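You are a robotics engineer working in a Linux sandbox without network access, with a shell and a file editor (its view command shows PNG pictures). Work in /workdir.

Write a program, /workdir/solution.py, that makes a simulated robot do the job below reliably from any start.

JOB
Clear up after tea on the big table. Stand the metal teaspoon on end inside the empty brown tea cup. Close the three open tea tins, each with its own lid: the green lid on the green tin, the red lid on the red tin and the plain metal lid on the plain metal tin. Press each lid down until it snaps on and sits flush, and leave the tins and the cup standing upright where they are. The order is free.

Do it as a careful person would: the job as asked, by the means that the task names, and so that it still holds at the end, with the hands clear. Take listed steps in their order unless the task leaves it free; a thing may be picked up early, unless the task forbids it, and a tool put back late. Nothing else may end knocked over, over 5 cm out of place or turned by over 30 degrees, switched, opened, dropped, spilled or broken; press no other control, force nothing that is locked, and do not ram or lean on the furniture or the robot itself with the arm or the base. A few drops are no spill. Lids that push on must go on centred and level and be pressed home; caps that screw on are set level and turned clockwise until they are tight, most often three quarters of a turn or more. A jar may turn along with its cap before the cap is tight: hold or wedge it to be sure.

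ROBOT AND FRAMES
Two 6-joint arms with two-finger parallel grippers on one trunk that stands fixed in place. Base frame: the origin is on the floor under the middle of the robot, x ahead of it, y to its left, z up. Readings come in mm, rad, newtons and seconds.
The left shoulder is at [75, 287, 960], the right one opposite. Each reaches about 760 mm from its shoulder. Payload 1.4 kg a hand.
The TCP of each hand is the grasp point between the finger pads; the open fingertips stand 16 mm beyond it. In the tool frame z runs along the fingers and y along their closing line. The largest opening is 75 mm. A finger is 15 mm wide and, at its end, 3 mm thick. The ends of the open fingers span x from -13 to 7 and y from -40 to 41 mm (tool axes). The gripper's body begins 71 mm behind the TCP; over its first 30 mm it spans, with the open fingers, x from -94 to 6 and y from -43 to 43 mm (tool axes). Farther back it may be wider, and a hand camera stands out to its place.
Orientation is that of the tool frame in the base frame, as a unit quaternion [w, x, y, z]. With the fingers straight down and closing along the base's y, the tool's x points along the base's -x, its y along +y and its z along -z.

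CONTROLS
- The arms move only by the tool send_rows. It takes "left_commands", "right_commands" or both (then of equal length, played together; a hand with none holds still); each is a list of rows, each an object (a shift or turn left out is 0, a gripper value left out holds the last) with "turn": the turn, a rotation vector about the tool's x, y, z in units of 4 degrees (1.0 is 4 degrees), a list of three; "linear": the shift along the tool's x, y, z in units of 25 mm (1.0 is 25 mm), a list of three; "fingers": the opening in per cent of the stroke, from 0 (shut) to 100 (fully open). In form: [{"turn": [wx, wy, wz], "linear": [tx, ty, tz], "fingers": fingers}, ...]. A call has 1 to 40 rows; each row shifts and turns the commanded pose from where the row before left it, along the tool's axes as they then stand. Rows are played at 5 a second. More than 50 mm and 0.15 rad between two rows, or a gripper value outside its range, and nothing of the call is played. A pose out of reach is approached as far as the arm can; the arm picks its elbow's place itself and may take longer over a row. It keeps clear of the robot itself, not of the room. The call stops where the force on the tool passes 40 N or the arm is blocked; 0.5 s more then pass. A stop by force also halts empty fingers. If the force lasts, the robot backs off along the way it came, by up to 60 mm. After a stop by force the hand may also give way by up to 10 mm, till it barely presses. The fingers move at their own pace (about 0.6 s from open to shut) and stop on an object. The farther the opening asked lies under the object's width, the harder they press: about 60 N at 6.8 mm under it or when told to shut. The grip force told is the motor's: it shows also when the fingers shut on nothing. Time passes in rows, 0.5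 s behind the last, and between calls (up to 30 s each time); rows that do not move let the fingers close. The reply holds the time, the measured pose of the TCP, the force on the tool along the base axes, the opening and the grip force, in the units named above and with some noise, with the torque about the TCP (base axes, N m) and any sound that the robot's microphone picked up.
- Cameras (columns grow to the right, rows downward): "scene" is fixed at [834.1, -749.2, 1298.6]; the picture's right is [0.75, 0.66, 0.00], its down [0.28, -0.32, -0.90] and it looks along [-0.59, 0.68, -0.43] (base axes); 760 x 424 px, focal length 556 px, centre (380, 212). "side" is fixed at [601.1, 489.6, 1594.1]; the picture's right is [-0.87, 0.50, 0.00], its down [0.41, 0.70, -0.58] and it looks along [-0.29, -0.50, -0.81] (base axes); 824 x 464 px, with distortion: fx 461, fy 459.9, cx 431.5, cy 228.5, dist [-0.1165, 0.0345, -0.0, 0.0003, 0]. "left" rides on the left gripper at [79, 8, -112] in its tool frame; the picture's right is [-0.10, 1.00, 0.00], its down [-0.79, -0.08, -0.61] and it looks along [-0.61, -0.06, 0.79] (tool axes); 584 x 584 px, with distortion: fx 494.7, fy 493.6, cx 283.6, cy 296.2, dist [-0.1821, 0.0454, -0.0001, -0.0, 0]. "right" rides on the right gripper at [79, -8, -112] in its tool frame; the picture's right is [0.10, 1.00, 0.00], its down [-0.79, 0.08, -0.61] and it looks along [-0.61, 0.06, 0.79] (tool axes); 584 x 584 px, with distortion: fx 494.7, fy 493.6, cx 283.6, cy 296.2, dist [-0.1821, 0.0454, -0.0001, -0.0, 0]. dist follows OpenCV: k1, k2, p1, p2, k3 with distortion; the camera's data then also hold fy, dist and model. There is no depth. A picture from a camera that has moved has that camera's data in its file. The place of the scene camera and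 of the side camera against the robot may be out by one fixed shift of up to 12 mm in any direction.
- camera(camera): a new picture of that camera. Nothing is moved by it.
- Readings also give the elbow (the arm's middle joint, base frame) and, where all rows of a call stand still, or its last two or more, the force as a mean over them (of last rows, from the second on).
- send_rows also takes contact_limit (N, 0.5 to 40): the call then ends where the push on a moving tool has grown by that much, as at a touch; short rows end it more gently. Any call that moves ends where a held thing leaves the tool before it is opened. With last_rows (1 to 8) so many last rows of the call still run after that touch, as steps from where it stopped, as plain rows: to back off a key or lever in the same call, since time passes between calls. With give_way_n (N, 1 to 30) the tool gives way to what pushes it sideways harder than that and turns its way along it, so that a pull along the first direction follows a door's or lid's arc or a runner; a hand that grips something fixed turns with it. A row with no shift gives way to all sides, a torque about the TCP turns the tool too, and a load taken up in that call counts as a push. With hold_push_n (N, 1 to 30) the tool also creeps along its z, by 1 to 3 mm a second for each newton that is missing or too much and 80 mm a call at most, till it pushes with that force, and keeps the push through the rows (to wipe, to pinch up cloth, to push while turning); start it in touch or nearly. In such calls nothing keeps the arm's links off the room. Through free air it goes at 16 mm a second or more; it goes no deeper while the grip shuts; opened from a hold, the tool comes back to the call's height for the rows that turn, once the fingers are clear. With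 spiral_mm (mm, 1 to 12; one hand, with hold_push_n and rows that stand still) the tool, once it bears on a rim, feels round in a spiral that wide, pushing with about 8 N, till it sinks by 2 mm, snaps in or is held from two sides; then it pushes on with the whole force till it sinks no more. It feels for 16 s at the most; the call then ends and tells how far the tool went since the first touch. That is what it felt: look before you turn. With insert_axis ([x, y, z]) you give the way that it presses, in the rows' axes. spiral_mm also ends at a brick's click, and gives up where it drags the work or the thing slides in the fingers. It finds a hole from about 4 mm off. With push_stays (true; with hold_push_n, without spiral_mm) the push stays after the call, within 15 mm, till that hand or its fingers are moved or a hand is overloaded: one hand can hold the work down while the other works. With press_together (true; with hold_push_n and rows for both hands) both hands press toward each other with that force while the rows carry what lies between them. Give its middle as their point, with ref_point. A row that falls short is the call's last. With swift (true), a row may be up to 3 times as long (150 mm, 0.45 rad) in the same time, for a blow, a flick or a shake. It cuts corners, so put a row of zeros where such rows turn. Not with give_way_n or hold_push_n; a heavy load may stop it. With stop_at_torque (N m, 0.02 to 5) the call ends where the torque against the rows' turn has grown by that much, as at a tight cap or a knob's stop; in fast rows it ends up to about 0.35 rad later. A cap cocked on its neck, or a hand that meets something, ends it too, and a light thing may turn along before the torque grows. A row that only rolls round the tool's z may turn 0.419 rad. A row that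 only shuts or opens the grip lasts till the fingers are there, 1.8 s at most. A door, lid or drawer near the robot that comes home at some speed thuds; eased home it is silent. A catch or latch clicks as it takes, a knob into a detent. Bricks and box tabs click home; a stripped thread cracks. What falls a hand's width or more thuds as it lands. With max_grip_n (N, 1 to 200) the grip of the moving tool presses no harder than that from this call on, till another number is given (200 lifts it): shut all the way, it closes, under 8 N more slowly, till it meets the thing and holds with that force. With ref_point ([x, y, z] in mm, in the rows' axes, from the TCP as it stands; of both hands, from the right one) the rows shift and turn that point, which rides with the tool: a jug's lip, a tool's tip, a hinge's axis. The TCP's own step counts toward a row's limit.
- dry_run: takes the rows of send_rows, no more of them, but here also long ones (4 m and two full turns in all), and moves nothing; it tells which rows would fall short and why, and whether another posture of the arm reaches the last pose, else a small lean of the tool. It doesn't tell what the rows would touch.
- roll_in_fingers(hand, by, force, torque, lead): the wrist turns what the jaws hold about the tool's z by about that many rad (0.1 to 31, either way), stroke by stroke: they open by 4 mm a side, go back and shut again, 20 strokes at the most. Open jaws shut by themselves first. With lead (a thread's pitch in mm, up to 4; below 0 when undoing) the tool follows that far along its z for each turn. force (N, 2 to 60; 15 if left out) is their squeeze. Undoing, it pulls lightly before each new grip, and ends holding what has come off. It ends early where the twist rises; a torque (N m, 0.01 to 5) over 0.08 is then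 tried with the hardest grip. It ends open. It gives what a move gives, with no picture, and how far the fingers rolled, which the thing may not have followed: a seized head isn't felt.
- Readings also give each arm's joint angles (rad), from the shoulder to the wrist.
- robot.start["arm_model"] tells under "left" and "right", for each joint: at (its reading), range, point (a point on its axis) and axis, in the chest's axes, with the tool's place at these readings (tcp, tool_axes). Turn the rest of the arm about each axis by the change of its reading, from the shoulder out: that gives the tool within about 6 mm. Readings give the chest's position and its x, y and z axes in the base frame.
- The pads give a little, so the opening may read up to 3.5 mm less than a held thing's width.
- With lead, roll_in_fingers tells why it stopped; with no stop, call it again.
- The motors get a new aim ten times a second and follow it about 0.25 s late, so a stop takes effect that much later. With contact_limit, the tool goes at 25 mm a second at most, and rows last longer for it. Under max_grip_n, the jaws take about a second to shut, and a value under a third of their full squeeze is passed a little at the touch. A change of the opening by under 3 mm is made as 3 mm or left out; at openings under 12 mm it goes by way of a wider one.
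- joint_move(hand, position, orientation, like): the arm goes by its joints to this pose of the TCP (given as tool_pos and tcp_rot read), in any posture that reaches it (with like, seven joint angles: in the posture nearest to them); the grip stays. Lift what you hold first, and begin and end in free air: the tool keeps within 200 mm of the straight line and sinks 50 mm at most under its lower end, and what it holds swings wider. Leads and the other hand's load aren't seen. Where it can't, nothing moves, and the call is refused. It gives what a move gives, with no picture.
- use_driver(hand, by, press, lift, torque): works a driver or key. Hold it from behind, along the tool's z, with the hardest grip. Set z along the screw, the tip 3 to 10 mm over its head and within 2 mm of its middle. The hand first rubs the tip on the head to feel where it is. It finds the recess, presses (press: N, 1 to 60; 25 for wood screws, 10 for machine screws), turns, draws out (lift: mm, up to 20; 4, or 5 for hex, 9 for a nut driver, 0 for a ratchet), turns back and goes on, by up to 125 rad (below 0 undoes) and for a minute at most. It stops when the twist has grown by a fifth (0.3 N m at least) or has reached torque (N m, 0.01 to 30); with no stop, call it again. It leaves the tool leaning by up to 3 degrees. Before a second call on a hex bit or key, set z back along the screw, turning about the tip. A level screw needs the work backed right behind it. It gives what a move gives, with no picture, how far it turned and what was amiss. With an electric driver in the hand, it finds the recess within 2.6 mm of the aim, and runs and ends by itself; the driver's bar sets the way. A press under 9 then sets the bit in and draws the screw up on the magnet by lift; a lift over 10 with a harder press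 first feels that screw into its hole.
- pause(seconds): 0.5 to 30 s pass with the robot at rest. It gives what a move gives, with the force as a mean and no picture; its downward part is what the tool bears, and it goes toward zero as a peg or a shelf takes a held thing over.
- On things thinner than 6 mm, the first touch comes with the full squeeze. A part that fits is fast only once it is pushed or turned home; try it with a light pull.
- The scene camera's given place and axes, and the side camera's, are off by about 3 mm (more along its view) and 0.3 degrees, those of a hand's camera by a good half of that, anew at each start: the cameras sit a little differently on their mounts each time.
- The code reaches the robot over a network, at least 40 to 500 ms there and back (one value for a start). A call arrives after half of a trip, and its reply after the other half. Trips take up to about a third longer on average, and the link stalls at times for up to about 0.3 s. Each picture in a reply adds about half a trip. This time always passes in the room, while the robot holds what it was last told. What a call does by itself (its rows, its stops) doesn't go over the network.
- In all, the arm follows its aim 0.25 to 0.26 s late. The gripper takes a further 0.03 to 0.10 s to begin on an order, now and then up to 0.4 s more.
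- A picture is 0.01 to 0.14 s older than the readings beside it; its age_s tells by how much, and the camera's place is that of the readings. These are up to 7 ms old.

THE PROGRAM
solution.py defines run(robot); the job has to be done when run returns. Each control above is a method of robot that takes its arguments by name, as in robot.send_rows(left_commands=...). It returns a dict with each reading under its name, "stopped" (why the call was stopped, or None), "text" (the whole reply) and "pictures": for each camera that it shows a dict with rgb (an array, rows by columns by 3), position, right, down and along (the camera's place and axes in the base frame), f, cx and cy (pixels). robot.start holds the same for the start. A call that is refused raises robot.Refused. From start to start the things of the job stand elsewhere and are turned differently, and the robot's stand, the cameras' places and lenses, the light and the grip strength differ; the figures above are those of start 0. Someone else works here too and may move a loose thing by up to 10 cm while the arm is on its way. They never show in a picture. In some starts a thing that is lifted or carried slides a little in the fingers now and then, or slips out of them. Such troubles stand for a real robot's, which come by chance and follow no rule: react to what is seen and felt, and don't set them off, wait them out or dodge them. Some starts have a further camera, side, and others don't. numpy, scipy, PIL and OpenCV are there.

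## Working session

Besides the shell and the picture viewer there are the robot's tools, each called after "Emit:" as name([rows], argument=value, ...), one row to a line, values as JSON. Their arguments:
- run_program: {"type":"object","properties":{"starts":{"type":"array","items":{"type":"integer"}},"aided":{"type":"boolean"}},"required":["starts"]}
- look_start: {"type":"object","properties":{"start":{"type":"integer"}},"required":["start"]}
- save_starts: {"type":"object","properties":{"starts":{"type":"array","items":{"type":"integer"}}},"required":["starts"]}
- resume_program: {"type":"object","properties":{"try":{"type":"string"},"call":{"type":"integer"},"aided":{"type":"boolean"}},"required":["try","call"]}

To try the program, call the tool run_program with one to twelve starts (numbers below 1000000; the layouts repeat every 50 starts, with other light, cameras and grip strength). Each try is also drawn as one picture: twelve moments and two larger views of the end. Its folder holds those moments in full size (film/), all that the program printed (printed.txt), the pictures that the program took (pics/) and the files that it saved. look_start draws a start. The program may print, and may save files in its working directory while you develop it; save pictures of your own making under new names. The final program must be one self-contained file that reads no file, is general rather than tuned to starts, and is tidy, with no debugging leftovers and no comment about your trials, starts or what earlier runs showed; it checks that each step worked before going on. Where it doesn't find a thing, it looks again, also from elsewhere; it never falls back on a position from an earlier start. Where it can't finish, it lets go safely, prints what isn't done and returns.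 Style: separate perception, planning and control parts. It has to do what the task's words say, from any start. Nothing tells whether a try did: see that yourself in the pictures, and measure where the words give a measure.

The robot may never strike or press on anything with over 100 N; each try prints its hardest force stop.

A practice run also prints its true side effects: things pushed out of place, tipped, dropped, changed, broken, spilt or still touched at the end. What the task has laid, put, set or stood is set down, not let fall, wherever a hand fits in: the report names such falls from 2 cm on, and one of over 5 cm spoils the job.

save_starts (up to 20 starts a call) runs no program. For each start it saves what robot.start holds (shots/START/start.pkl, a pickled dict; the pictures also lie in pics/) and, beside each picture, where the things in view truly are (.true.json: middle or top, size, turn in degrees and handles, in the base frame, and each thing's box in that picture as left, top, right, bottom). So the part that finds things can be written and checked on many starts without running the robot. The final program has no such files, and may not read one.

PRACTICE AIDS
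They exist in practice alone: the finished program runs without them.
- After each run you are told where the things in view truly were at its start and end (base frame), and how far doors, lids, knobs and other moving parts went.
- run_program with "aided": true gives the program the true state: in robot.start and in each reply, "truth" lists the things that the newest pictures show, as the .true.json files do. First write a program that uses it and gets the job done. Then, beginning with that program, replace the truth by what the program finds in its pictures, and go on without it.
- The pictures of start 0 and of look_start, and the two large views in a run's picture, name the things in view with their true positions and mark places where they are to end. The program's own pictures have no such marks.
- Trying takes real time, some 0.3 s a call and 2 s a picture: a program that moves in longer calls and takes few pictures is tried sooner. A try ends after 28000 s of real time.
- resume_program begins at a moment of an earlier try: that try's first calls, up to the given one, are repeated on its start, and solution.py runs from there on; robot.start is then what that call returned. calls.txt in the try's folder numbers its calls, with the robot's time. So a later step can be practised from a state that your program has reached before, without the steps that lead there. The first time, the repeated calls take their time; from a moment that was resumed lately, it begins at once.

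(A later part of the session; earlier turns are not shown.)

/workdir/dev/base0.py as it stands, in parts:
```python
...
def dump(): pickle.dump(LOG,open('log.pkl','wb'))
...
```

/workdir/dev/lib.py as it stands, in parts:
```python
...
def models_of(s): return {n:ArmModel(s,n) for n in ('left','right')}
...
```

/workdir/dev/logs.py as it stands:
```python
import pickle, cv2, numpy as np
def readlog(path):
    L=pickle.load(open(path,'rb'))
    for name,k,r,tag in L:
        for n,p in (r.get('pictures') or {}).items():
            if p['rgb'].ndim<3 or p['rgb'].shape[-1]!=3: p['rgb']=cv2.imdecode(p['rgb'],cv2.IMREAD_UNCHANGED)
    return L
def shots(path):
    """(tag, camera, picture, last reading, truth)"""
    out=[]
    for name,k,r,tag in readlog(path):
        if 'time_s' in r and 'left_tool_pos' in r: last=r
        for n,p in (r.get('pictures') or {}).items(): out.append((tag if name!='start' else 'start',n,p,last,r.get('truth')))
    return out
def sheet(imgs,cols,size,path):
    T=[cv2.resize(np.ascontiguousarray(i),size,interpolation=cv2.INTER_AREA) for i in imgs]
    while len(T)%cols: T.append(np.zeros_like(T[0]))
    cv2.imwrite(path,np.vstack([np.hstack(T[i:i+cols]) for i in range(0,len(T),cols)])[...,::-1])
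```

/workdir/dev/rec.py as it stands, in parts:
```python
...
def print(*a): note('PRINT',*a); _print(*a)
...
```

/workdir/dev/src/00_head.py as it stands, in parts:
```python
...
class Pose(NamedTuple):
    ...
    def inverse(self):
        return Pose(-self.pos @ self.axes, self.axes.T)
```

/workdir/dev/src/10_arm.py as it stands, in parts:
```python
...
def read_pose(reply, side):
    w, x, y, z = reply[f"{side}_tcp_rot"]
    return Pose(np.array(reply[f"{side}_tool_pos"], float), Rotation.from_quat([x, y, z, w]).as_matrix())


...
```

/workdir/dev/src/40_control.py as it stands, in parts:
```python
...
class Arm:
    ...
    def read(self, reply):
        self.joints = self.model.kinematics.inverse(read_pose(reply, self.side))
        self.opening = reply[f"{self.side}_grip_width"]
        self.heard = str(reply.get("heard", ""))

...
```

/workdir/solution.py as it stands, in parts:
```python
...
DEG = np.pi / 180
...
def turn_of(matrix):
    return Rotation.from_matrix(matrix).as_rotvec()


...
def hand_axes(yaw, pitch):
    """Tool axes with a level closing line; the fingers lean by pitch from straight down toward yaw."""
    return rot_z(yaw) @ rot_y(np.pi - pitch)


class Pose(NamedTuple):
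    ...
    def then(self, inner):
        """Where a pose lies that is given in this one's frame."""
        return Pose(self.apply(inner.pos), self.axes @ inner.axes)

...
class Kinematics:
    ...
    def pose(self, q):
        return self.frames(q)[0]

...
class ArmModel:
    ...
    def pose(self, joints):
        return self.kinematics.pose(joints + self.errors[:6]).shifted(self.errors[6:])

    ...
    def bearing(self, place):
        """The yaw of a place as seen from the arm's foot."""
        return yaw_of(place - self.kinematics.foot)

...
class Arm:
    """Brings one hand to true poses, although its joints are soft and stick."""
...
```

Emit:
run_program(starts=[1,2,3,4,5,6], aided=true)

```text
start 1: the program ran to its end; ended at 285 s after 190 calls; force stops 0; side effects: none; picture: runs/011_start1/film.png
truly, at the start (base frame, mm): tea caddy middle [538.0, -208.0, 794.0], turned 59.0 degrees; tea caddy middle [540.0, 76.0, 794.0], turned 109.0 degrees; tea tin middle [539.0, -68.0, 805.0], turned 118.0 degrees; teaspoon middle [381.0, 53.0, 747.0], turned -177.0 degrees; brown tea cup middle [543.0, 284.0, 779.0], turned -105.0 degrees; tea caddy lid middle [400.0, 140.0, 754.0], turned 90.0 degrees; tea tin lid middle [390.0, -120.0, 754.0], turned 90.0 degrees; tea caddy lid middle [400.0, -240.0, 754.0], turned 90.0 degrees; coffee mill crank middle [690.0, 253.0, 907.0], turned to -0.0 degrees (shut 0.0, open 360.0); takoyaki griddle switch middle [611.0, -340.0, 770.0], turned to -0.0 degrees (shut 0.0, open 20.0)
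truly, at the end (base frame, mm): tea caddy middle [536.0, -209.0, 794.0], turned 60.0 degrees; tea caddy middle [538.0, 76.0, 794.0], turned 114.0 degrees; tea tin middle [539.0, -68.0, 805.0], turned 117.0 degrees; teaspoon middle [559.0, 265.0, 810.0], turned 135.0 degrees; brown tea cup middle [543.0, 284.0, 779.0], turned -105.0 degrees; tea caddy lid middle [536.0, -209.0, 839.0], turned 93.0 degrees; takoyaki griddle switch middle [611.0, -340.0, 770.0], turned to -0.0 degrees (shut 0.0, open 20.0); kitchen timer middle [450.0, 835.0, 915.0], turned -180.0 degrees; pickle press screw middle [680.0, 571.0, 980.0], turned to 0.0 degrees (shut 0.0, open 2160.0); kitchen timer start key middle [416.0, 859.0, 930.0], slid to -0.0 (shut 0.0, open 3.0); pickle press spindle middle [680.0, 580.0, 947.0], slid to 0.0 (shut 0.0, open 121.0)
truly, parts that move: coffee mill crank turns from 0 (shut) to 360 (open) degrees: -0 at the start, -0 to -0 on the way, -0 at the end; takoyaki griddle switch turns from 0 (shut) to 20 (open) degrees: -0 at the start, -0 to -0 on the way, -0 at the end; coffee mill drawer slides from 0 (shut) to 70 (open) mm: -0 at the start, -0 to -0 on the way, -0 at the end; pickle press screw turns from 0 (shut) to 2160 (open) degrees: 0 at the start, 0 to 0 on the way, 0 at the end; pickle press spindle slides from 0 (shut) to 121 (open) mm: 0 at the start, 0 to 0 on the way, 0 at the end; pickle press plate slides from 0 (shut) to 25 (open) mm: -0 at the start, -0 to -0 on the way, -0 at the end; kitchen timer start key slides from 0 (shut) to 3 (open) mm: -0 at the start, -0 to -0 on the way, -0 at the end; toaster browning dial turns from 0 (shut) to 250 (open) degrees: 100 at the start, 100 to 100 on the way, 100 at the end
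all done

start 2: the program crashed; ended at 93 s after 53 calls; force stops 0; side effects: none; picture: runs/011_start2/film.png
truly, at the start (base frame, mm): tea caddy middle [450.0, -358.0, 794.0], turned -83.0 degrees; tea caddy middle [498.0, -1.0, 794.0], turned -4.0 degrees; tea tin middle [492.0, -110.0, 805.0], turned 43.0 degrees; teaspoon middle [357.0, -44.0, 747.0], turned -63.0 degrees; brown tea cup middle [369.0, 215.0, 779.0], turned 172.0 degrees; tea caddy lid middle [350.0, -290.0, 754.0], turned 90.0 degrees; tea tin lid middle [340.0, -170.0, 754.0], turned 90.0 degrees; tea caddy lid middle [350.0, 90.0, 754.0], turned 90.0 degrees; takoyaki griddle switch middle [561.0, -390.0, 770.0], turned to -0.0 degrees (shut 0.0, open 20.0); green tea cup middle [600.0, -110.0, 779.0], turned 90.0 degrees; takoyaki griddle middle [650.0, -320.0, 775.0], turned -90.0 degrees; coffee mill crank middle [640.0, 202.0, 907.0], turned to -0.0 degrees (shut 0.0, open 360.0); sesame mortar middle [630.0, 40.0, 772.0], turned 90.0 degrees; pestle middle [630.0, 146.0, 753.0], turned 91.0 degrees
truly, at the end (base frame, mm): tea caddy middle [450.0, -358.0, 794.0], turned -83.0 degrees; tea caddy middle [498.0, -1.0, 794.0], turned -4.0 degrees; tea tin middle [492.0, -110.0, 805.0], turned 43.0 degrees; teaspoon middle [357.0, -44.0, 747.0], turned -63.0 degrees; brown tea cup middle [369.0, 215.0, 779.0], turned 172.0 degrees; tea caddy lid middle [350.0, -290.0, 754.0], turned 90.0 degrees; tea tin lid middle [340.0, -170.0, 754.0], turned 90.0 degrees; takoyaki griddle switch middle [561.0, -390.0, 770.0], turned to -0.0 degrees (shut 0.0, open 20.0); takoyaki griddle middle [650.0, -320.0, 775.0], turned -90.0 degrees; green tea cup middle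 [600.0, -110.0, 779.0], turned 90.0 degrees; kitchen timer middle [400.0, 785.0, 915.0], turned -180.0 degrees; pickle press screw middle [630.0, 521.0, 980.0], turned to 0.0 degrees (shut 0.0, open 2160.0); kitchen timer start key middle [366.0, 809.0, 930.0], slid to -0.0 (shut 0.0, open 3.0); tea caddy lid middle [350.0, 90.0, 754.0], turned 90.0 degrees; pickle press middle [630.0, 530.0, 848.0], turned -90.0 degrees
truly, parts that move: takoyaki griddle switch turns from 0 (shut) to 20 (open) degrees: -0 at the start, -0 to -0 on the way, -0 at the end; coffee mill crank turns from 0 (shut) to 360 (open) degrees: -0 at the start, -0 to -0 on the way, -0 at the end; pickle press screw turns from 0 (shut) to 2160 (open) degrees: 0 at the start, 0 to 0 on the way, 0 at the end; coffee mill drawer slides from 0 (shut) to 70 (open) mm: -0 at the start, -0 to -0 on the way, -0 at the end; pickle press plate slides from 0 (shut) to 25 (open) mm: -0 at the start, -0 to -0 on the way, -0 at the end; kitchen timer start key slides from 0 (shut) to 3 (open) mm: -0 at the start, -0 to -0 on the way, -0 at the end; pickle press spindle slides from 0 (shut) to 121 (open) mm: 0 at the start, 0 to 0 on the way, 0 at the end
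Traceback (most recent call last):
  File "solution.py", line 1364, in run
    try: _run(r)
         ~~~~^^^
  File "solution.py", line 1337, in run
    Job(robot).do()
    ~~~~~~~~~~~~~^^
  File "solution.py", line 1325, in do
    (self.stand_spoon if name == "spoon" else self.close)(name)
    ~~~~~~~~~~~~~~~~~~~~~~~~~~~~~~~~~~~~~~~~~~~~~~~~~~~~~^^^^^^
  File "solution.py", line 1301, in close
    work.take()
    ~~~~~~~~~^^
  File "solution.py", line 1098, in take
    self.arm.move(grasp, step=3.0)
    ~~~~~~~~~~~~~^^^^^^^^^^^^^^^^^
  File "solution.py", line 970, in move
    self.follow(aims)
    ~~~~~~~~~~~^^^^^^
  File "solution.py", line 955, in follow
    self.send(rows + [{"linear": [0.0, 0.0, 0.0]}] * rest)
    ~~~~~~~~~^^^^^^^^^^^^^^^^^^^^^^^^^^^^^^^^^^^^^^^^^^^^^
  File "solution.py", line 937, in send
    reply = self.robot.send_rows(**{f"{self.side}_commands": rows[first:first + 40]})
  File "solution.py", line 1350, in call
    r = fn(**k)
Refused: row 3 steps farther than a row can; nothing moved

start 3: the program ran to its end; ended at 394 s after 198 calls; force stops 0; side effects: none; picture: runs/011_start3/film.png
truly, at the start (base frame, mm): tea caddy middle [521.0, -322.0, 794.0], turned -70.0 degrees; tea caddy middle [511.0, 82.0, 794.0], turned -81.0 degrees; tea tin middle [497.0, -134.0, 805.0], turned -75.0 degrees; teaspoon middle [429.0, -31.0, 747.0], turned 178.0 degrees; brown tea cup middle [397.0, 216.0, 779.0], turned -139.0 degrees; tea caddy lid middle [400.0, 90.0, 754.0], turned 90.0 degrees; tea tin lid middle [390.0, -170.0, 754.0], turned 90.0 degrees; tea caddy lid middle [400.0, -290.0, 754.0], turned 90.0 degrees
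truly, at the end (base frame, mm): tea caddy middle [521.0, -320.0, 794.0], turned -77.0 degrees; tea caddy middle [510.0, 85.0, 794.0], turned -87.0 degrees; tea tin middle [495.0, -134.0, 805.0], turned -74.0 degrees; teaspoon middle [420.0, 226.0, 812.0], turned -160.0 degrees; brown tea cup middle [396.0, 215.0, 779.0], turned -137.0 degrees; tea caddy lid middle [521.0, -320.0, 839.0], turned 84.0 degrees; tea tin lid middle [495.0, -134.0, 861.0], turned 88.0 degrees; takoyaki griddle switch middle [611.0, -390.0, 770.0], turned to -0.0 degrees (shut 0.0, open 20.0)
truly, parts that move: takoyaki griddle switch turns from 0 (shut) to 20 (open) degrees: -0 at the start, -0 to -0 on the way, -0 at the end; coffee mill crank turns from 0 (shut) to 360 (open) degrees: -0 at the start, -0 to -0 on the way, -0 at the end; coffee mill drawer slides from 0 (shut) to 70 (open) mm: -0 at the start, -0 to -0 on the way, -0 at the end; pickle press screw turns from 0 (shut) to 2160 (open) degrees: 0 at the start, 0 to 0 on the way, 0 at the end; pickle press plate slides from 0 (shut) to 25 (open) mm: -0 at the start, -0 to -0 on the way, -0 at the end; portable gas stove cartridge lever slides from 0 (shut) to 30 (open) mm: 0 at the start, 0 to 0 on the way, 0 at the end; kitchen timer start key slides from 0 (shut) to 3 (open) mm: -0 at the start, -0 to -0 on the way, -0 at the end; pickle press spindle slides from 0 (shut) to 121 (open) mm: 0 at the start, 0 to 0 on the way, 0 at the end
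all done

start 4: the program crashed; ended at 267 s after 176 calls; force stops 0; side effects: teaspoon is still touched; picture: runs/011_start4/film.png
truly, at the start (base frame, mm): tea caddy middle [534.0, -262.0, 794.0], turned -162.0 degrees; tea caddy middle [518.0, 164.0, 794.0], turned -4.0 degrees; tea tin middle [537.0, -131.0, 805.0], turned -157.0 degrees; teaspoon middle [486.0, -49.0, 747.0], turned -6.0 degrees; brown tea cup middle [526.0, 316.0, 779.0], turned -161.0 degrees; tea caddy lid middle [400.0, 140.0, 754.0], turned 90.0 degrees; tea tin lid middle [390.0, -120.0, 754.0], turned 90.0 degrees; tea caddy lid middle [400.0, -240.0, 754.0], turned 90.0 degrees
truly, at the end (base frame, mm): tea caddy middle [532.0, -262.0, 794.0], turned -163.0 degrees; tea caddy middle [516.0, 165.0, 794.0], turned -3.0 degrees; tea tin middle [536.0, -131.0, 805.0], turned -157.0 degrees; teaspoon middle [646.0, -37.0, 1248.0], turned -125.0 degrees; brown tea cup middle [526.0, 316.0, 779.0], turned -161.0 degrees; tea caddy lid middle [532.0, -262.0, 839.0], turned 85.0 degrees; tea tin lid middle [536.0, -131.0, 861.0], turned 81.0 degrees; coffee mill crank middle [690.0, 253.0, 907.0], turned to -0.0 degrees (shut 0.0, open 360.0); tea caddy lid middle [516.0, 165.0, 839.0], turned 97.0 degrees; takoyaki griddle switch middle [611.0, -340.0, 770.0], turned to -0.0 degrees (shut 0.0, open 20.0); green tea cup middle [650.0, -60.0, 779.0], turned 90.0 degrees
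truly, parts that move: coffee mill crank turns from 0 (shut) to 360 (open) degrees: -0 at the start, -0 to -0 on the way, -0 at the end; coffee mill drawer slides from 0 (shut) to 70 (open) mm: -0 at the start, -0 to -0 on the way, -0 at the end; pickle press screw turns from 0 (shut) to 2160 (open) degrees: 0 at the start, 0 to 0 on the way, 0 at the end; pickle press plate slides from 0 (shut) to 25 (open) mm: -0 at the start, -0 to -0 on the way, -0 at the end; takoyaki griddle switch turns from 0 (shut) to 20 (open) degrees: -0 at the start, -0 to -0 on the way, -0 at the end; portable gas stove cartridge lever slides from 0 (shut) to 30 (open) mm: 0 at the start, 0 to 0 on the way, 0 at the end
Traceback (most recent call last):
  File "solution.py", line 1364, in run
    try: _run(r)
         ~~~~^^^
  File "solution.py", line 1337, in run
    Job(robot).do()
    ~~~~~~~~~~~~~^^
  File "solution.py", line 1325, in do
    (self.stand_spoon if name == "spoon" else self.close)(name)
    ~~~~~~~~~~~~~~~~~~~~~~~~~~~~~~~~~~~~~~~~~~~~~~~~~~~~~^^^^^^
  File "solution.py", line 1316, in stand_spoon
    work.stand()
    ~~~~~~~~~~^^
  File "solution.py", line 1237, in stand
    self.arm.move(goal.shifted(12 * UP), step=8.0)
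    ~~~~~~~~~~~~~^^^^^^^^^^^^^^^^^^^^^^^^^^^^^^^^^
  File "solution.py", line 970, in move
    self.follow(aims)
    ~~~~~~~~~~~^^^^^^
  File "solution.py", line 955, in follow
    self.send(rows + [{"linear": [0.0, 0.0, 0.0]}] * rest)
    ~~~~~~~~~^^^^^^^^^^^^^^^^^^^^^^^^^^^^^^^^^^^^^^^^^^^^^
  File "solution.py", line 937, in send
    reply = self.robot.send_rows(**{f"{self.side}_commands": rows[first:first + 40]})
  File "solution.py", line 1350, in call
    r = fn(**k)
Refused: row 1 steps farther than a row can; nothing moved

start 5: the program crashed; ended at 54 s after 33 calls; force stops 0; side effects: none; picture: runs/011_start5/film.png
truly, at the start (base frame, mm): tea caddy middle [465.0, -278.0, 794.0], turned -155.0 degrees; tea caddy middle [479.0, 66.0, 794.0], turned 19.0 degrees; tea tin middle [439.0, -88.0, 805.0], turned 21.0 degrees; teaspoon middle [321.0, -32.0, 747.0], turned -116.0 degrees; brown tea cup middle [480.0, 282.0, 779.0], turned 71.0 degrees; tea caddy lid middle [350.0, 90.0, 754.0], turned 90.0 degrees; tea caddy lid middle [350.0, -290.0, 754.0], turned 90.0 degrees; tea tin lid middle [340.0, -170.0, 754.0], turned 90.0 degrees; coffee mill crank middle [640.0, 203.0, 907.0], turned to -0.0 degrees (shut 0.0, open 360.0); takoyaki griddle switch middle [561.0, -390.0, 770.0], turned to -0.0 degrees (shut 0.0, open 20.0); sesame mortar middle [630.0, 40.0, 772.0], turned 90.0 degrees; pestle middle [630.0, 146.0, 753.0], turned 91.0 degrees
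truly, at the end (base frame, mm): tea caddy middle [465.0, -278.0, 794.0], turned -155.0 degrees; tea caddy middle [479.0, 66.0, 794.0], turned 19.0 degrees; tea tin middle [439.0, -88.0, 805.0], turned 21.0 degrees; teaspoon middle [321.0, -32.0, 747.0], turned -116.0 degrees; brown tea cup middle [480.0, 282.0, 779.0], turned 71.0 degrees; tea caddy lid middle [350.0, -290.0, 754.0], turned 90.0 degrees; tea tin lid middle [340.0, -170.0, 754.0], turned 90.0 degrees; takoyaki griddle switch middle [561.0, -390.0, 770.0], turned to -0.0 degrees (shut 0.0, open 20.0); takoyaki griddle middle [650.0, -320.0, 775.0], turned -90.0 degrees; green tea cup middle [600.0, -110.0, 779.0], turned 90.0 degrees; kitchen timer middle [400.0, 785.0, 915.0], turned -180.0 degrees; pickle press screw middle [630.0, 521.0, 980.0], turned to 0.0 degrees (shut 0.0, open 2160.0); pickle press spindle middle [630.0, 530.0, 947.0], slid to 0.0 (shut 0.0, open 121.0); kitchen timer start key middle [366.0, 809.0, 930.0], slid to -0.0 (shut 0.0, open 3.0); tea caddy lid middle [350.0, 90.0, 754.0], turned 90.0 degrees; kitchen timer seconds key middle [400.0, 809.0, 930.0], slid to -0.0 (shut 0.0, open 3.0)
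truly, parts that move: coffee mill crank turns from 0 (shut) to 360 (open) degrees: -0 at the start, -0 to -0 on the way, -0 at the end; takoyaki griddle switch turns from 0 (shut) to 20 (open) degrees: -0 at the start, -0 to -0 on the way, -0 at the end; coffee mill drawer slides from 0 (shut) to 70 (open) mm: -0 at the start, -0 to -0 on the way, -0 at the end; pickle press screw turns from 0 (shut) to 2160 (open) degrees: 0 at the start, 0 to 0 on the way, 0 at the end; pickle press spindle slides from 0 (shut) to 121 (open) mm: 0 at the start, 0 to 0 on the way, 0 at the end; pickle press plate slides from 0 (shut) to 25 (open) mm: -0 at the start, -0 to -0 on the way, -0 at the end; kitchen timer start key slides from 0 (shut) to 3 (open) mm: -0 at the start, -0 to -0 on the way, -0 at the end; kitchen timer seconds key slides from 0 (shut) to 3 (open) mm: -0 at the start, -0 to -0 on the way, -0 at the end
Traceback (most recent call last):
  File "solution.py", line 1364, in run
    try: _run(r)
         ~~~~^^^
  File "solution.py", line 1337, in run
    Job(robot).do()
    ~~~~~~~~~~~~~^^
  File "solution.py", line 1325, in do
    (self.stand_spoon if name == "spoon" else self.close)(name)
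    ~~~~~~~~~~~~~~~~~~~~~~~~~~~~~~~~~~~~~~~~~~~~~~~~~~~~~^^^^^^
  File "solution.py", line 1301, in close
    work.take()
    ~~~~~~~~~^^
  File "solution.py", line 1098, in take
    self.arm.move(grasp, step=3.0)
    ~~~~~~~~~~~~~^^^^^^^^^^^^^^^^^
  File "solution.py", line 970, in move
    self.follow(aims)
    ~~~~~~~~~~~^^^^^^
  File "solution.py", line 955, in follow
    self.send(rows + [{"linear": [0.0, 0.0, 0.0]}] * rest)
    ~~~~~~~~~^^^^^^^^^^^^^^^^^^^^^^^^^^^^^^^^^^^^^^^^^^^^^
  File "solution.py", line 937, in send
    reply = self.robot.send_rows(**{f"{self.side}_commands": rows[first:first + 40]})
  File "solution.py", line 1350, in call
    r = fn(**k)
Refused: row 3 steps farther than a row can; nothing moved

start 6: the program ran to its end; ended at 248 s after 156 calls; force stops 0; side effects: teaspoon is still touched; picture: runs/011_start6/film.png
truly, at the start (base frame, mm): tea caddy middle [542.0, -231.0, 794.0], turned 75.0 degrees; tea caddy middle [523.0, 117.0, 794.0], turned 62.0 degrees; tea tin middle [546.0, -30.0, 805.0], turned -82.0 degrees; teaspoon middle [353.0, 4.0, 747.0], turned -74.0 degrees; brown tea cup middle [463.0, 242.0, 779.0], turned -130.0 degrees; tea caddy lid middle [400.0, 140.0, 754.0], turned 90.0 degrees; tea tin lid middle [390.0, -120.0, 754.0], turned 90.0 degrees; tea caddy lid middle [400.0, -240.0, 754.0], turned 90.0 degrees; takoyaki griddle switch middle [611.0, -340.0, 770.0], turned to -0.0 degrees (shut 0.0, open 20.0)
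truly, at the end (base frame, mm): tea caddy middle [538.0, -230.0, 794.0], turned 71.0 degrees; tea caddy middle [524.0, 118.0, 794.0], turned 63.0 degrees; tea tin middle [545.0, -31.0, 805.0], turned -82.0 degrees; teaspoon middle [468.0, -180.0, 1029.0], turned -97.0 degrees; brown tea cup middle [463.0, 242.0, 779.0], turned -130.0 degrees; tea caddy lid middle [538.0, -230.0, 839.0], turned 88.0 degrees; tea tin lid middle [545.0, -31.0, 861.0], turned 90.0 degrees; green tea cup middle [650.0, -60.0, 779.0], turned 90.0 degrees; tea caddy lid middle [524.0, 118.0, 839.0], turned 94.0 degrees; takoyaki griddle switch middle [611.0, -340.0, 770.0], turned to -0.0 degrees (shut 0.0, open 20.0); takoyaki griddle middle [700.0, -270.0, 775.0], turned -90.0 degrees; kitchen timer middle [450.0, 835.0, 915.0], turned -180.0 degrees; pickle press screw middle [680.0, 571.0, 980.0], turned to 0.0 degrees (shut 0.0, open 2160.0); sesame mortar middle [680.0, 90.0, 772.0], turned 90.0 degrees; kitchen timer start key middle [416.0, 859.0, 930.0], slid to -0.0 (shut 0.0, open 3.0); pickle press spindle middle [680.0, 580.0, 947.0], slid to 0.0 (shut 0.0, open 121.0)
truly, parts that move: takoyaki griddle switch turns from 0 (shut) to 20 (open) degrees: -0 at the start, -0 to -0 on the way, -0 at the end; coffee mill crank turns from 0 (shut) to 360 (open) degrees: -0 at the start, -0 to -0 on the way, -0 at the end; coffee mill drawer slides from 0 (shut) to 70 (open) mm: -0 at the start, -0 to -0 on the way, -0 at the end; pickle press screw turns from 0 (shut) to 2160 (open) degrees: 0 at the start, 0 to 0 on the way, 0 at the end; pickle press spindle slides from 0 (shut) to 121 (open) mm: 0 at the start, 0 to 0 on the way, 0 at the end; pickle press plate slides from 0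 (shut) to 25 (open) mm: -0 at the start, -0 to -0 on the way, -0 at the end; kitchen timer start key slides from 0 (shut) to 3 (open) mm: -0 at the start, -0 to -0 on the way, -0 at the end
spoon: the cup is not found
```

```bash
cd /workdir; for s in 2 5; do echo == $s; cat runs/011_start$s/notes.txt | grep -v '^ ' | cut -c1-220; done; for s in 4 6; do echo == $s; grep -A100 'spot spoon' runs/011_start$s/notes.txt | grep -v '^ '| cut -c1-220; done
```

```text
== 2
[20] survey {'red lid': array([351.,  92.]), 'cup': array([370., 217.]), 'red tin': array([499.,   0.]), 'metal tin': array([ 493., -109.]), 'green lid': array([ 350., -289.]), 'metal lid': array([ 340., -169.])} [356.2 
[20] errors [(array([ 0.1,  0.2, -0.2, -0.7,  1.4,  3.3]), array([-1.,  2.,  0.]), -1.4), (array([-0.2, -0.1, -0. ,  1.3, -0.6, -0.3]), array([ 7.,  1., -2.]), -0.6)]
[40] survey {'red lid': array([351.,  92.]), 'cup': array([371., 219.]), 'red tin': array([500.,  -1.]), 'metal tin': array([ 493., -109.]), 'green lid': array([ 349., -289.]), 'metal lid': array([ 341., -169.]), 'green 
[40] errors [(array([ 0.2,  0.4, -0.1, -1.1,  1.4,  3.4]), array([-3.,  3.,  2.]), -1.4), (array([-0.3,  0.2, -0.3,  1.3, -0.8, -0.3]), array([ 6., -0., -1.]), -0.5)]
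[42] spot green lid [ 349.1 -290.4  768. ] 0 0
[42] plan green lid LidPlan(merit=19.152313277020532, side='right', yaw=0.033082894426141, pitch=0.5235987755982988)
[45] lid [ 348.7 -290.5  767.6] 0.87
[52]   settle [-14.2  -2.5  54.6] [ 0.1 -0.5 -0.1] 5
[52] Traceback (most recent call last):
Refused: row 3 steps farther than a row can; nothing moved

== 5
[20] survey {'red lid': array([349.,  88.]), 'cup': array([478., 281.]), 'red tin': array([479.,  64.]), 'green lid': array([ 346., -295.]), 'metal lid': array([ 337., -172.]), 'green tin': array([ 460., -283.]), 'metal 
[20] errors [(array([ 0. ,  0.1, -0.1,  1.6, -1.1,  0. ]), array([ 4., -5., -1.]), -0.5), (array([ 0.2, -0.1,  0. , -0.2,  0.6, -0.8]), array([-2., -0.,  1.]), -1.0)]
[22] spot green lid [ 345.4 -295.   768. ] 0 0
[22] plan green lid LidPlan(merit=19.065337073286155, side='right', yaw=0.017580218846991097, pitch=0.5235987755982988)
[25] lid [ 348.2 -292.2  767.8] 0.84
[32]   settle [-6.8 -3.2 44.1] [-0.   0.3  1. ] 5
[32] Traceback (most recent call last):
Refused: row 3 steps farther than a row can; nothing moved

== 4
[153] spot spoon [487.4 -42.9 740. ] 0 0
[153] plan spoon SpoonPlan(merit=10.626763910623527, side='left', grip=SpoonGrip(facing=1, pitch=0.5585053606381855, along=-42.0), lay_at=None)
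[156]   settle [-0.8 -0.4  0.6] [-0.1 -0.2  0.3] 1
[160]   settle [ 0.2 -1.6  0.1] [-0.4 -0.2 -0. ] 2
[164] spoon grip 7.60
[167] spot cup [527.  324.5 818. ] 0 0
[167] into cup 13.53 105.00 12.00
[174]   settle [ 133.7 -303.6  260.9] [-90.3 106.8  29.1] 5
[175] Traceback (most recent call last):
Refused: row 1 steps farther than a row can; nothing moved

== 6
[137] spot spoon [350.3   1.3 740.2] 0 80
[137] plan spoon SpoonPlan(merit=17.99995896011417, side='right', grip=SpoonGrip(facing=-1, pitch=0.0, along=-28.0), lay_at=None)
[139]   settle [-0.1  0.4  0.7] [ 0.1  0.2 -0.1] 0
[143]   settle [0.1 0.4 2.2] [0.2 0.  0.2] 2
[147] spoon grip 7.00
[156] PRINT spoon: the cup is not found
```

```bash
cd /workdir && cat > /tmp/a.py <<'E'
exec(open('/workdir/dev/lib.py').read())
def show(path,a,b,side):
    L=readlog(path); M=models_of(L[0][2]); K=M[side].kinematics
    for i in range(a,min(b,len(L))):
        name,k,r,_=L[i]
        if name=='camera': print(i,'camera'); continue
        print(i,name,len(k.get(side+'_commands',[])),r[side+'_tool_pos'],np.array(r[side+'_joint angles']),K.inverse(read_pose(r,side)),r[side+'_elbow'])
        t=r['text']; 
        print('    ',[l[:260] for l in t.split('\n') if not l.startswith(('left_','right_','chest','time','truth','Truth'))][:3])
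    print(K.limits.T)
show('runs/011_start5/log.pkl',23,34,'right')
show('runs/011_start4/log.pkl',165,176,'left')
E
python /tmp/a.py
```

```text
23 send_rows 2 [261.2, -285.5, 986.7] [ 0.06 -0.25  0.    2.    1.23  1.57  0.06] [ 0.06 -0.25  1.76  1.47  0.    0.06] [14.1, -302.9, 1215.8]
     ["right joints allow a turn about the tool's z of: [2.094, -2.269]"]
24 send_rows 18 [309.5, -293.4, 806.9] [ 0.02 -0.08  0.    2.72 -0.01  1.56  0.01] [ 0.02 -0.08  2.48  0.23 -0.01  0.01] [58.1, -300.0, 1222.9]
     ["right joints allow a turn about the tool's z of: [2.094, -2.269]"]
25 camera
26 send_rows 6 [309.3, -293.7, 805.7] [ 0.02 -0.08  0.    2.72 -0.02  1.56  0.01] [ 0.02 -0.08  2.48  0.22 -0.01  0.01] [60.0, -300.0, 1223.0]
     ["right hand out of reach, approached as far as the arm can: row 1 (row 1: the arm would meet the robot's body; short by 6.0 mm and 0.0 rad)", "right joints allow a turn about the tool's z of: [2.094, -2.269]"]
27 send_rows 2 [309.3, -293.7, 805.7] [ 0.02 -0.08  0.    2.72 -0.02  1.56  0.01] [ 0.02 -0.08  2.48  0.22 -0.01  0.01] [60.0, -300.0, 1223.0]
     ["right hand out of reach, approached as far as the arm can: row 1 (row 1: the arm would meet the robot's body; short by 40.0 mm and 0.017 rad)", "right joints allow a turn about the tool's z of: [2.094, -2.269]"]
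28 send_rows 2 [309.2, -293.7, 805.7] [ 0.02 -0.08  0.    2.72 -0.02  1.56  0.01] [ 0.02 -0.08  2.48  0.22 -0.01  0.01] [60.0, -300.0, 1223.0]
     ["right hand out of reach, approached as far as the arm can: row 1 (row 1: the arm would meet the robot's body; short by 39.0 mm and 0.017 rad)", "right joints allow a turn about the tool's z of: [2.094, -2.269]"]
29 send_rows 2 [309.3, -293.8, 805.6] [ 0.02 -0.08  0.    2.72 -0.02  1.56  0.01] [ 0.02 -0.08  2.48  0.22 -0.01  0.01] [60.0, -300.0, 1223.0]
     ["right hand out of reach, approached as far as the arm can: row 1 (row 1: the arm would meet the robot's body; short by 34.0 mm and 0.017 rad)", "right joints allow a turn about the tool's z of: [2.094, -2.269]"]
30 send_rows 2 [309.3, -293.8, 805.6] [ 0.02 -0.08  0.    2.72 -0.02  1.56  0.01] [ 0.02 -0.08  2.48  0.22 -0.01  0.01] [60.0, -300.0, 1223.0]
     ["right hand out of reach, approached as far as the arm can: row 1 (row 1: the arm would meet the robot's body; short by 35.0 mm and 0.017 rad)", "right joints allow a turn about the tool's z of: [2.094, -2.269]"]
31 send_rows 2 [309.2, -293.8, 805.6] [ 0.02 -0.08  0.    2.72 -0.02  1.56  0.01] [ 0.02 -0.08  2.48  0.22 -0.01  0.01] [60.0, -300.0, 1223.0]
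     ["right hand out of reach, approached as far as the arm can: row 1 (row 1: the arm would meet the robot's body; short by 30.0 mm and 0.017 rad)", "right joints allow a turn about the tool's z of: [2.094, -2.269]"]
32 send_rows 2 [307.3, -293.2, 804.4] [ 0.02 -0.08  0.    2.73 -0.02  1.56  0.01] [ 0.02 -0.08  2.49  0.22 -0.01  0.01] [60.0, -300.0, 1223.0]
     ["right hand out of reach, approached as far as the arm can: row 1 (row 1: the arm would meet the robot's body; short by 26.0 mm and 0.017 rad)", "right joints allow a turn about the tool's z of: [2.094, -2.269]"]
[[-2.58 -1.54 -0.21 -1.3  -1.54 -2.06]
 [ 3.02  2.06  2.81  1.78  1.54  2.06]]
165 camera
166 send_rows 21 [462.9, 304.2, 986.7] [0.01 0.58 0.   1.03 1.38 1.61 0.02] [-0.    0.58  0.8   1.62 -0.04 -0.02] [224.1, 299.2, 1181.0]
     ["left joints allow a turn about the tool's z of: [2.094, -2.094]"]
167 camera
168 send_rows 31 [472.1, 300.0, 994.1] [-0.12  0.7   0.    0.84  1.54  1.37  0.42] [ 0.12  0.7   0.59  1.78  0.2  -0.42] [248.9, 322.9, 1161.9]
     ['left hand out of reach, approached as far as the arm can: row 9 (row 9: joint 4 at its end (1 is at the shoulder); short by 3.0 mm and 0.035 rad)', "left joints allow a turn about the tool's z of: [0.175, -1.571]"]
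169 send_rows 12 [472.5, 299.5, 993.6] [-0.12  0.7   0.    0.84  1.53  1.37  0.43] [ 0.12  0.7   0.6   1.77  0.2  -0.43] [248.9, 322.9, 1161.9]
     ['left hand out of reach, approached as far as the arm can: row 1 (row 1: joint 4 at its end (1 is at the shoulder); short by 7.0 mm and 0.122 rad)', "left joints allow a turn about the tool's z of: [0.175, -1.571]"]
170 send_rows 12 [472.0, 298.4, 993.1] [-0.12  0.7   0.    0.84  1.54  1.37  0.45] [ 0.12  0.7   0.61  1.77  0.2  -0.45] [248.9, 322.9, 1161.9]
     ['left hand out of reach, approached as far as the arm can: row 1 (row 1: joint 4 at its end (1 is at the shoulder); short by 10.0 mm and 0.105 rad)', "left joints allow a turn about the tool's z of: [0.175, -1.571]"]
171 send_rows 11 [472.5, 297.4, 992.9] [-0.12  0.7   0.    0.85  1.53  1.37  0.47] [ 0.12  0.7   0.61  1.77  0.2  -0.47] [248.9, 322.9, 1161.9]
     ['left hand out of reach, approached as far as the arm can: row 1 (row 1: joint 4 at its end (1 is at the shoulder); short by 9.0 mm and 0.105 rad)', "left joints allow a turn about the tool's z of: [0.175, -1.571]"]
172 send_rows 10 [515.5, 307.8, 1025.1] [-0.09  0.73  0.    0.63  1.54  1.59  0.9 ] [ 0.09  0.73  0.39  1.78 -0.02 -0.89] [256.0, 316.9, 1155.8]
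     ['left hand out of reach, approached as far as the arm can: row 4 (row 4: joint 4 at its end (1 is at the shoulder); short by 11.0 mm and 0.07 rad)', "left joints allow a turn about the tool's z of: [0.0, -1.047]"]
173 send_rows 9 [664.8, 185.6, 1140.1] [0.24 0.54 0.   1.02 0.43 2.01 1.25] [-0.24  0.54  0.78  0.67 -0.44 -1.25] [210.2, 262.9, 1187.1]
     ["left joints allow a turn about the tool's z of: [3.316, -0.698]"]
174 send_rows 18 [669.6, -7.9, 1206.8] [ 0.39  0.8   0.    1.1  -0.84  1.09 -0.6 ] [-0.39  0.8   0.86 -0.61  0.49  0.6 ] [253.8, 221.0, 1144.0]
     ["left joints allow a turn about the tool's z of: [1.396, -2.618]"]
175 camera
[[-3.02 -1.54 -0.21 -1.3  -1.54 -2.06]
 [ 2.58  2.06  2.81  1.78  1.54  2.06]]
```

```bash
cd /workdir && cat > dev/x1.py <<'E'

def _run(robot):
    out=[]
    for side in ('right','left'):
        arm=Arm(robot,side); K=arm.model.kinematics; sg=np.sign(K.foot[1])
        at0=K.pose(arm.aim)
        def rows_to(poses):
            at=at0; R=[]
            for p in poses:
                s=at.inverse().then(p); R.append({"linear":(s.pos/25).tolist(),"turn":(turn_of(s.axes)/(4*DEG)).tolist()}); at=p
            return R
        cases=list(product((287,150,0,-100),(763,810,880,960),(0,15,30,45),(0,-50,50))) if side=='right' else list(product((287,100),(763,880),(15,30),(0,50)))
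        for y,z,pitch,turn in cases:
            p0=np.array([420.,y*sg,z]); yaw=arm.model.bearing(np.array([330.,y*sg,z]))+turn*DEG
            poses=[Pose(p0-[6*i,0,0],hand_axes(yaw,pitch*DEG)) for i in range(39)]
            try:
                r=robot.dry_run(**{side+'_commands':rows_to(poses)})
                out.append((side,y,z,pitch,turn,poses,r))
            except robot.Refused as e:
                out.append((side,y,z,pitch,turn,poses,{'text':'REFUSED '+str(e)}))
    import pickle
    pickle.dump([(a,b,c,d,e,[(p.pos,p.axes) for p in P],r) for a,b,c,d,e,P,r in out],open('dry.pkl','wb'))
    print(str(out[6][-1])[:1500])
E
cat dev/src/*.py dev/rec.py dev/x1.py > solution.py
```

```text
(no output)
```

Emit:
run_program(starts=[5], aided=true)

```text
start 5: the program ran to its end; ended at 26 s after 208 calls; force stops 0; side effects: none; picture: runs/012_start5/film.png
truly, at the start (base frame, mm): tea caddy middle [465.0, -278.0, 794.0], turned -155.0 degrees; tea caddy middle [479.0, 66.0, 794.0], turned 19.0 degrees; tea tin middle [439.0, -88.0, 805.0], turned 21.0 degrees; teaspoon middle [321.0, -32.0, 747.0], turned -116.0 degrees; brown tea cup middle [480.0, 282.0, 779.0], turned 71.0 degrees; tea caddy lid middle [350.0, 90.0, 754.0], turned 90.0 degrees; tea caddy lid middle [350.0, -290.0, 754.0], turned 90.0 degrees; tea tin lid middle [340.0, -170.0, 754.0], turned 90.0 degrees; coffee mill crank middle [640.0, 203.0, 907.0], turned to -0.0 degrees (shut 0.0, open 360.0); takoyaki griddle switch middle [561.0, -390.0, 770.0], turned to -0.0 degrees (shut 0.0, open 20.0); sesame mortar middle [630.0, 40.0, 772.0], turned 90.0 degrees; pestle middle [630.0, 146.0, 753.0], turned 91.0 degrees
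truly, at the end (base frame, mm): tea caddy middle [465.0, -278.0, 794.0], turned -155.0 degrees; tea caddy middle [479.0, 66.0, 794.0], turned 19.0 degrees; tea tin middle [439.0, -88.0, 805.0], turned 21.0 degrees; teaspoon middle [321.0, -32.0, 747.0], turned -116.0 degrees; brown tea cup middle [480.0, 282.0, 779.0], turned 71.0 degrees; tea caddy lid middle [350.0, 90.0, 754.0], turned 90.0 degrees; tea caddy lid middle [350.0, -290.0, 754.0], turned 90.0 degrees; tea tin lid middle [340.0, -170.0, 754.0], turned 90.0 degrees; coffee mill crank middle [640.0, 203.0, 907.0], turned to -0.0 degrees (shut 0.0, open 360.0); takoyaki griddle switch middle [561.0, -390.0, 770.0], turned to -0.0 degrees (shut 0.0, open 20.0); sesame mortar middle [630.0, 40.0, 772.0], turned 90.0 degrees; pestle middle [630.0, 146.0, 753.0], turned 91.0 degrees
truly, parts that move: coffee mill crank turns from 0 (shut) to 360 (open) degrees: -0 at the start, -0 to -0 on the way, -0 at the end; takoyaki griddle switch turns from 0 (shut) to 20 (open) degrees: -0 at the start, -0 to -0 on the way, -0 at the end
{'stopped': None, 'text': "right hand would fall short: row 20, 21, 22, 23, 24, 25, 26, 27, 28, 29, 30, 31, 32, 33, 34, 35, 36, 37, 38, 39 (row 20: the arm would meet the robot's body; short by 9.0 mm and 0.0 rad; no clear posture reaches the last pose from here)", 'right hand would fall short': "row 20, 21, 22, 23, 24, 25, 26, 27, 28, 29, 30, 31, 32, 33, 34, 35, 36, 37, 38, 39 (row 20: the arm would meet the robot's body; short by 9.0 mm and 0.0 rad; no clear posture reaches the last pose from here)", 'truth': [{'name': 'tea caddy', 'centre': [465.0, -278.0, 794.0], 'size': [72.0, 72.0, 109.0], 'yaw': -155.0, 'tilt': 0, 'foot_top_z': [740.0, 849.0]}, {'name': 'tea caddy', 'centre':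 [479.0, 66.0, 794.0], 'size': [72.0, 72.0, 109.0], 'yaw': 19.0, 'tilt': 0, 'foot_top_z': [740.0, 849.0]}, {'name': 'tea tin', 'centre': [439.0, -88.0, 805.0], 'size': [72.0, 72.0, 131.0], 'yaw': 21.0, 'tilt': 0, 'foot_top_z': [740.0, 871.0]}, {'name': 'teaspoon', 'centre': [321.0, -32.0, 747.0], 'size': [140.0, 29.0, 14.0], 'yaw': -116.0, 'tilt': 0, 'foot_top_z': [740.0, 754.0], 'handles': [[329.0, -14.0, 747.0]]}, {'name': 'brown tea cup', 'centre': [480.0, 282.0, 779.0], 'size': [68.0, 65.0, 78.0], 'yaw': 71.0, 'tilt': 0, 'foot_top_z': [740.0, 818.0]}, {'name': 'tea caddy lid', 'centre': [350.0, 90.0, 754.0], 'size': [74.0, 74.0, 28.0], 'yaw': 90.0, 'tilt': 0, 'foot_top_z': [740.0, 768.0]}, {'name': 'tea caddy lid', 'centre': [350.0, -290.0, 754.0], 'size': [74.0, 74.0, 28.0], 'yaw': 90.0, 'tilt
```

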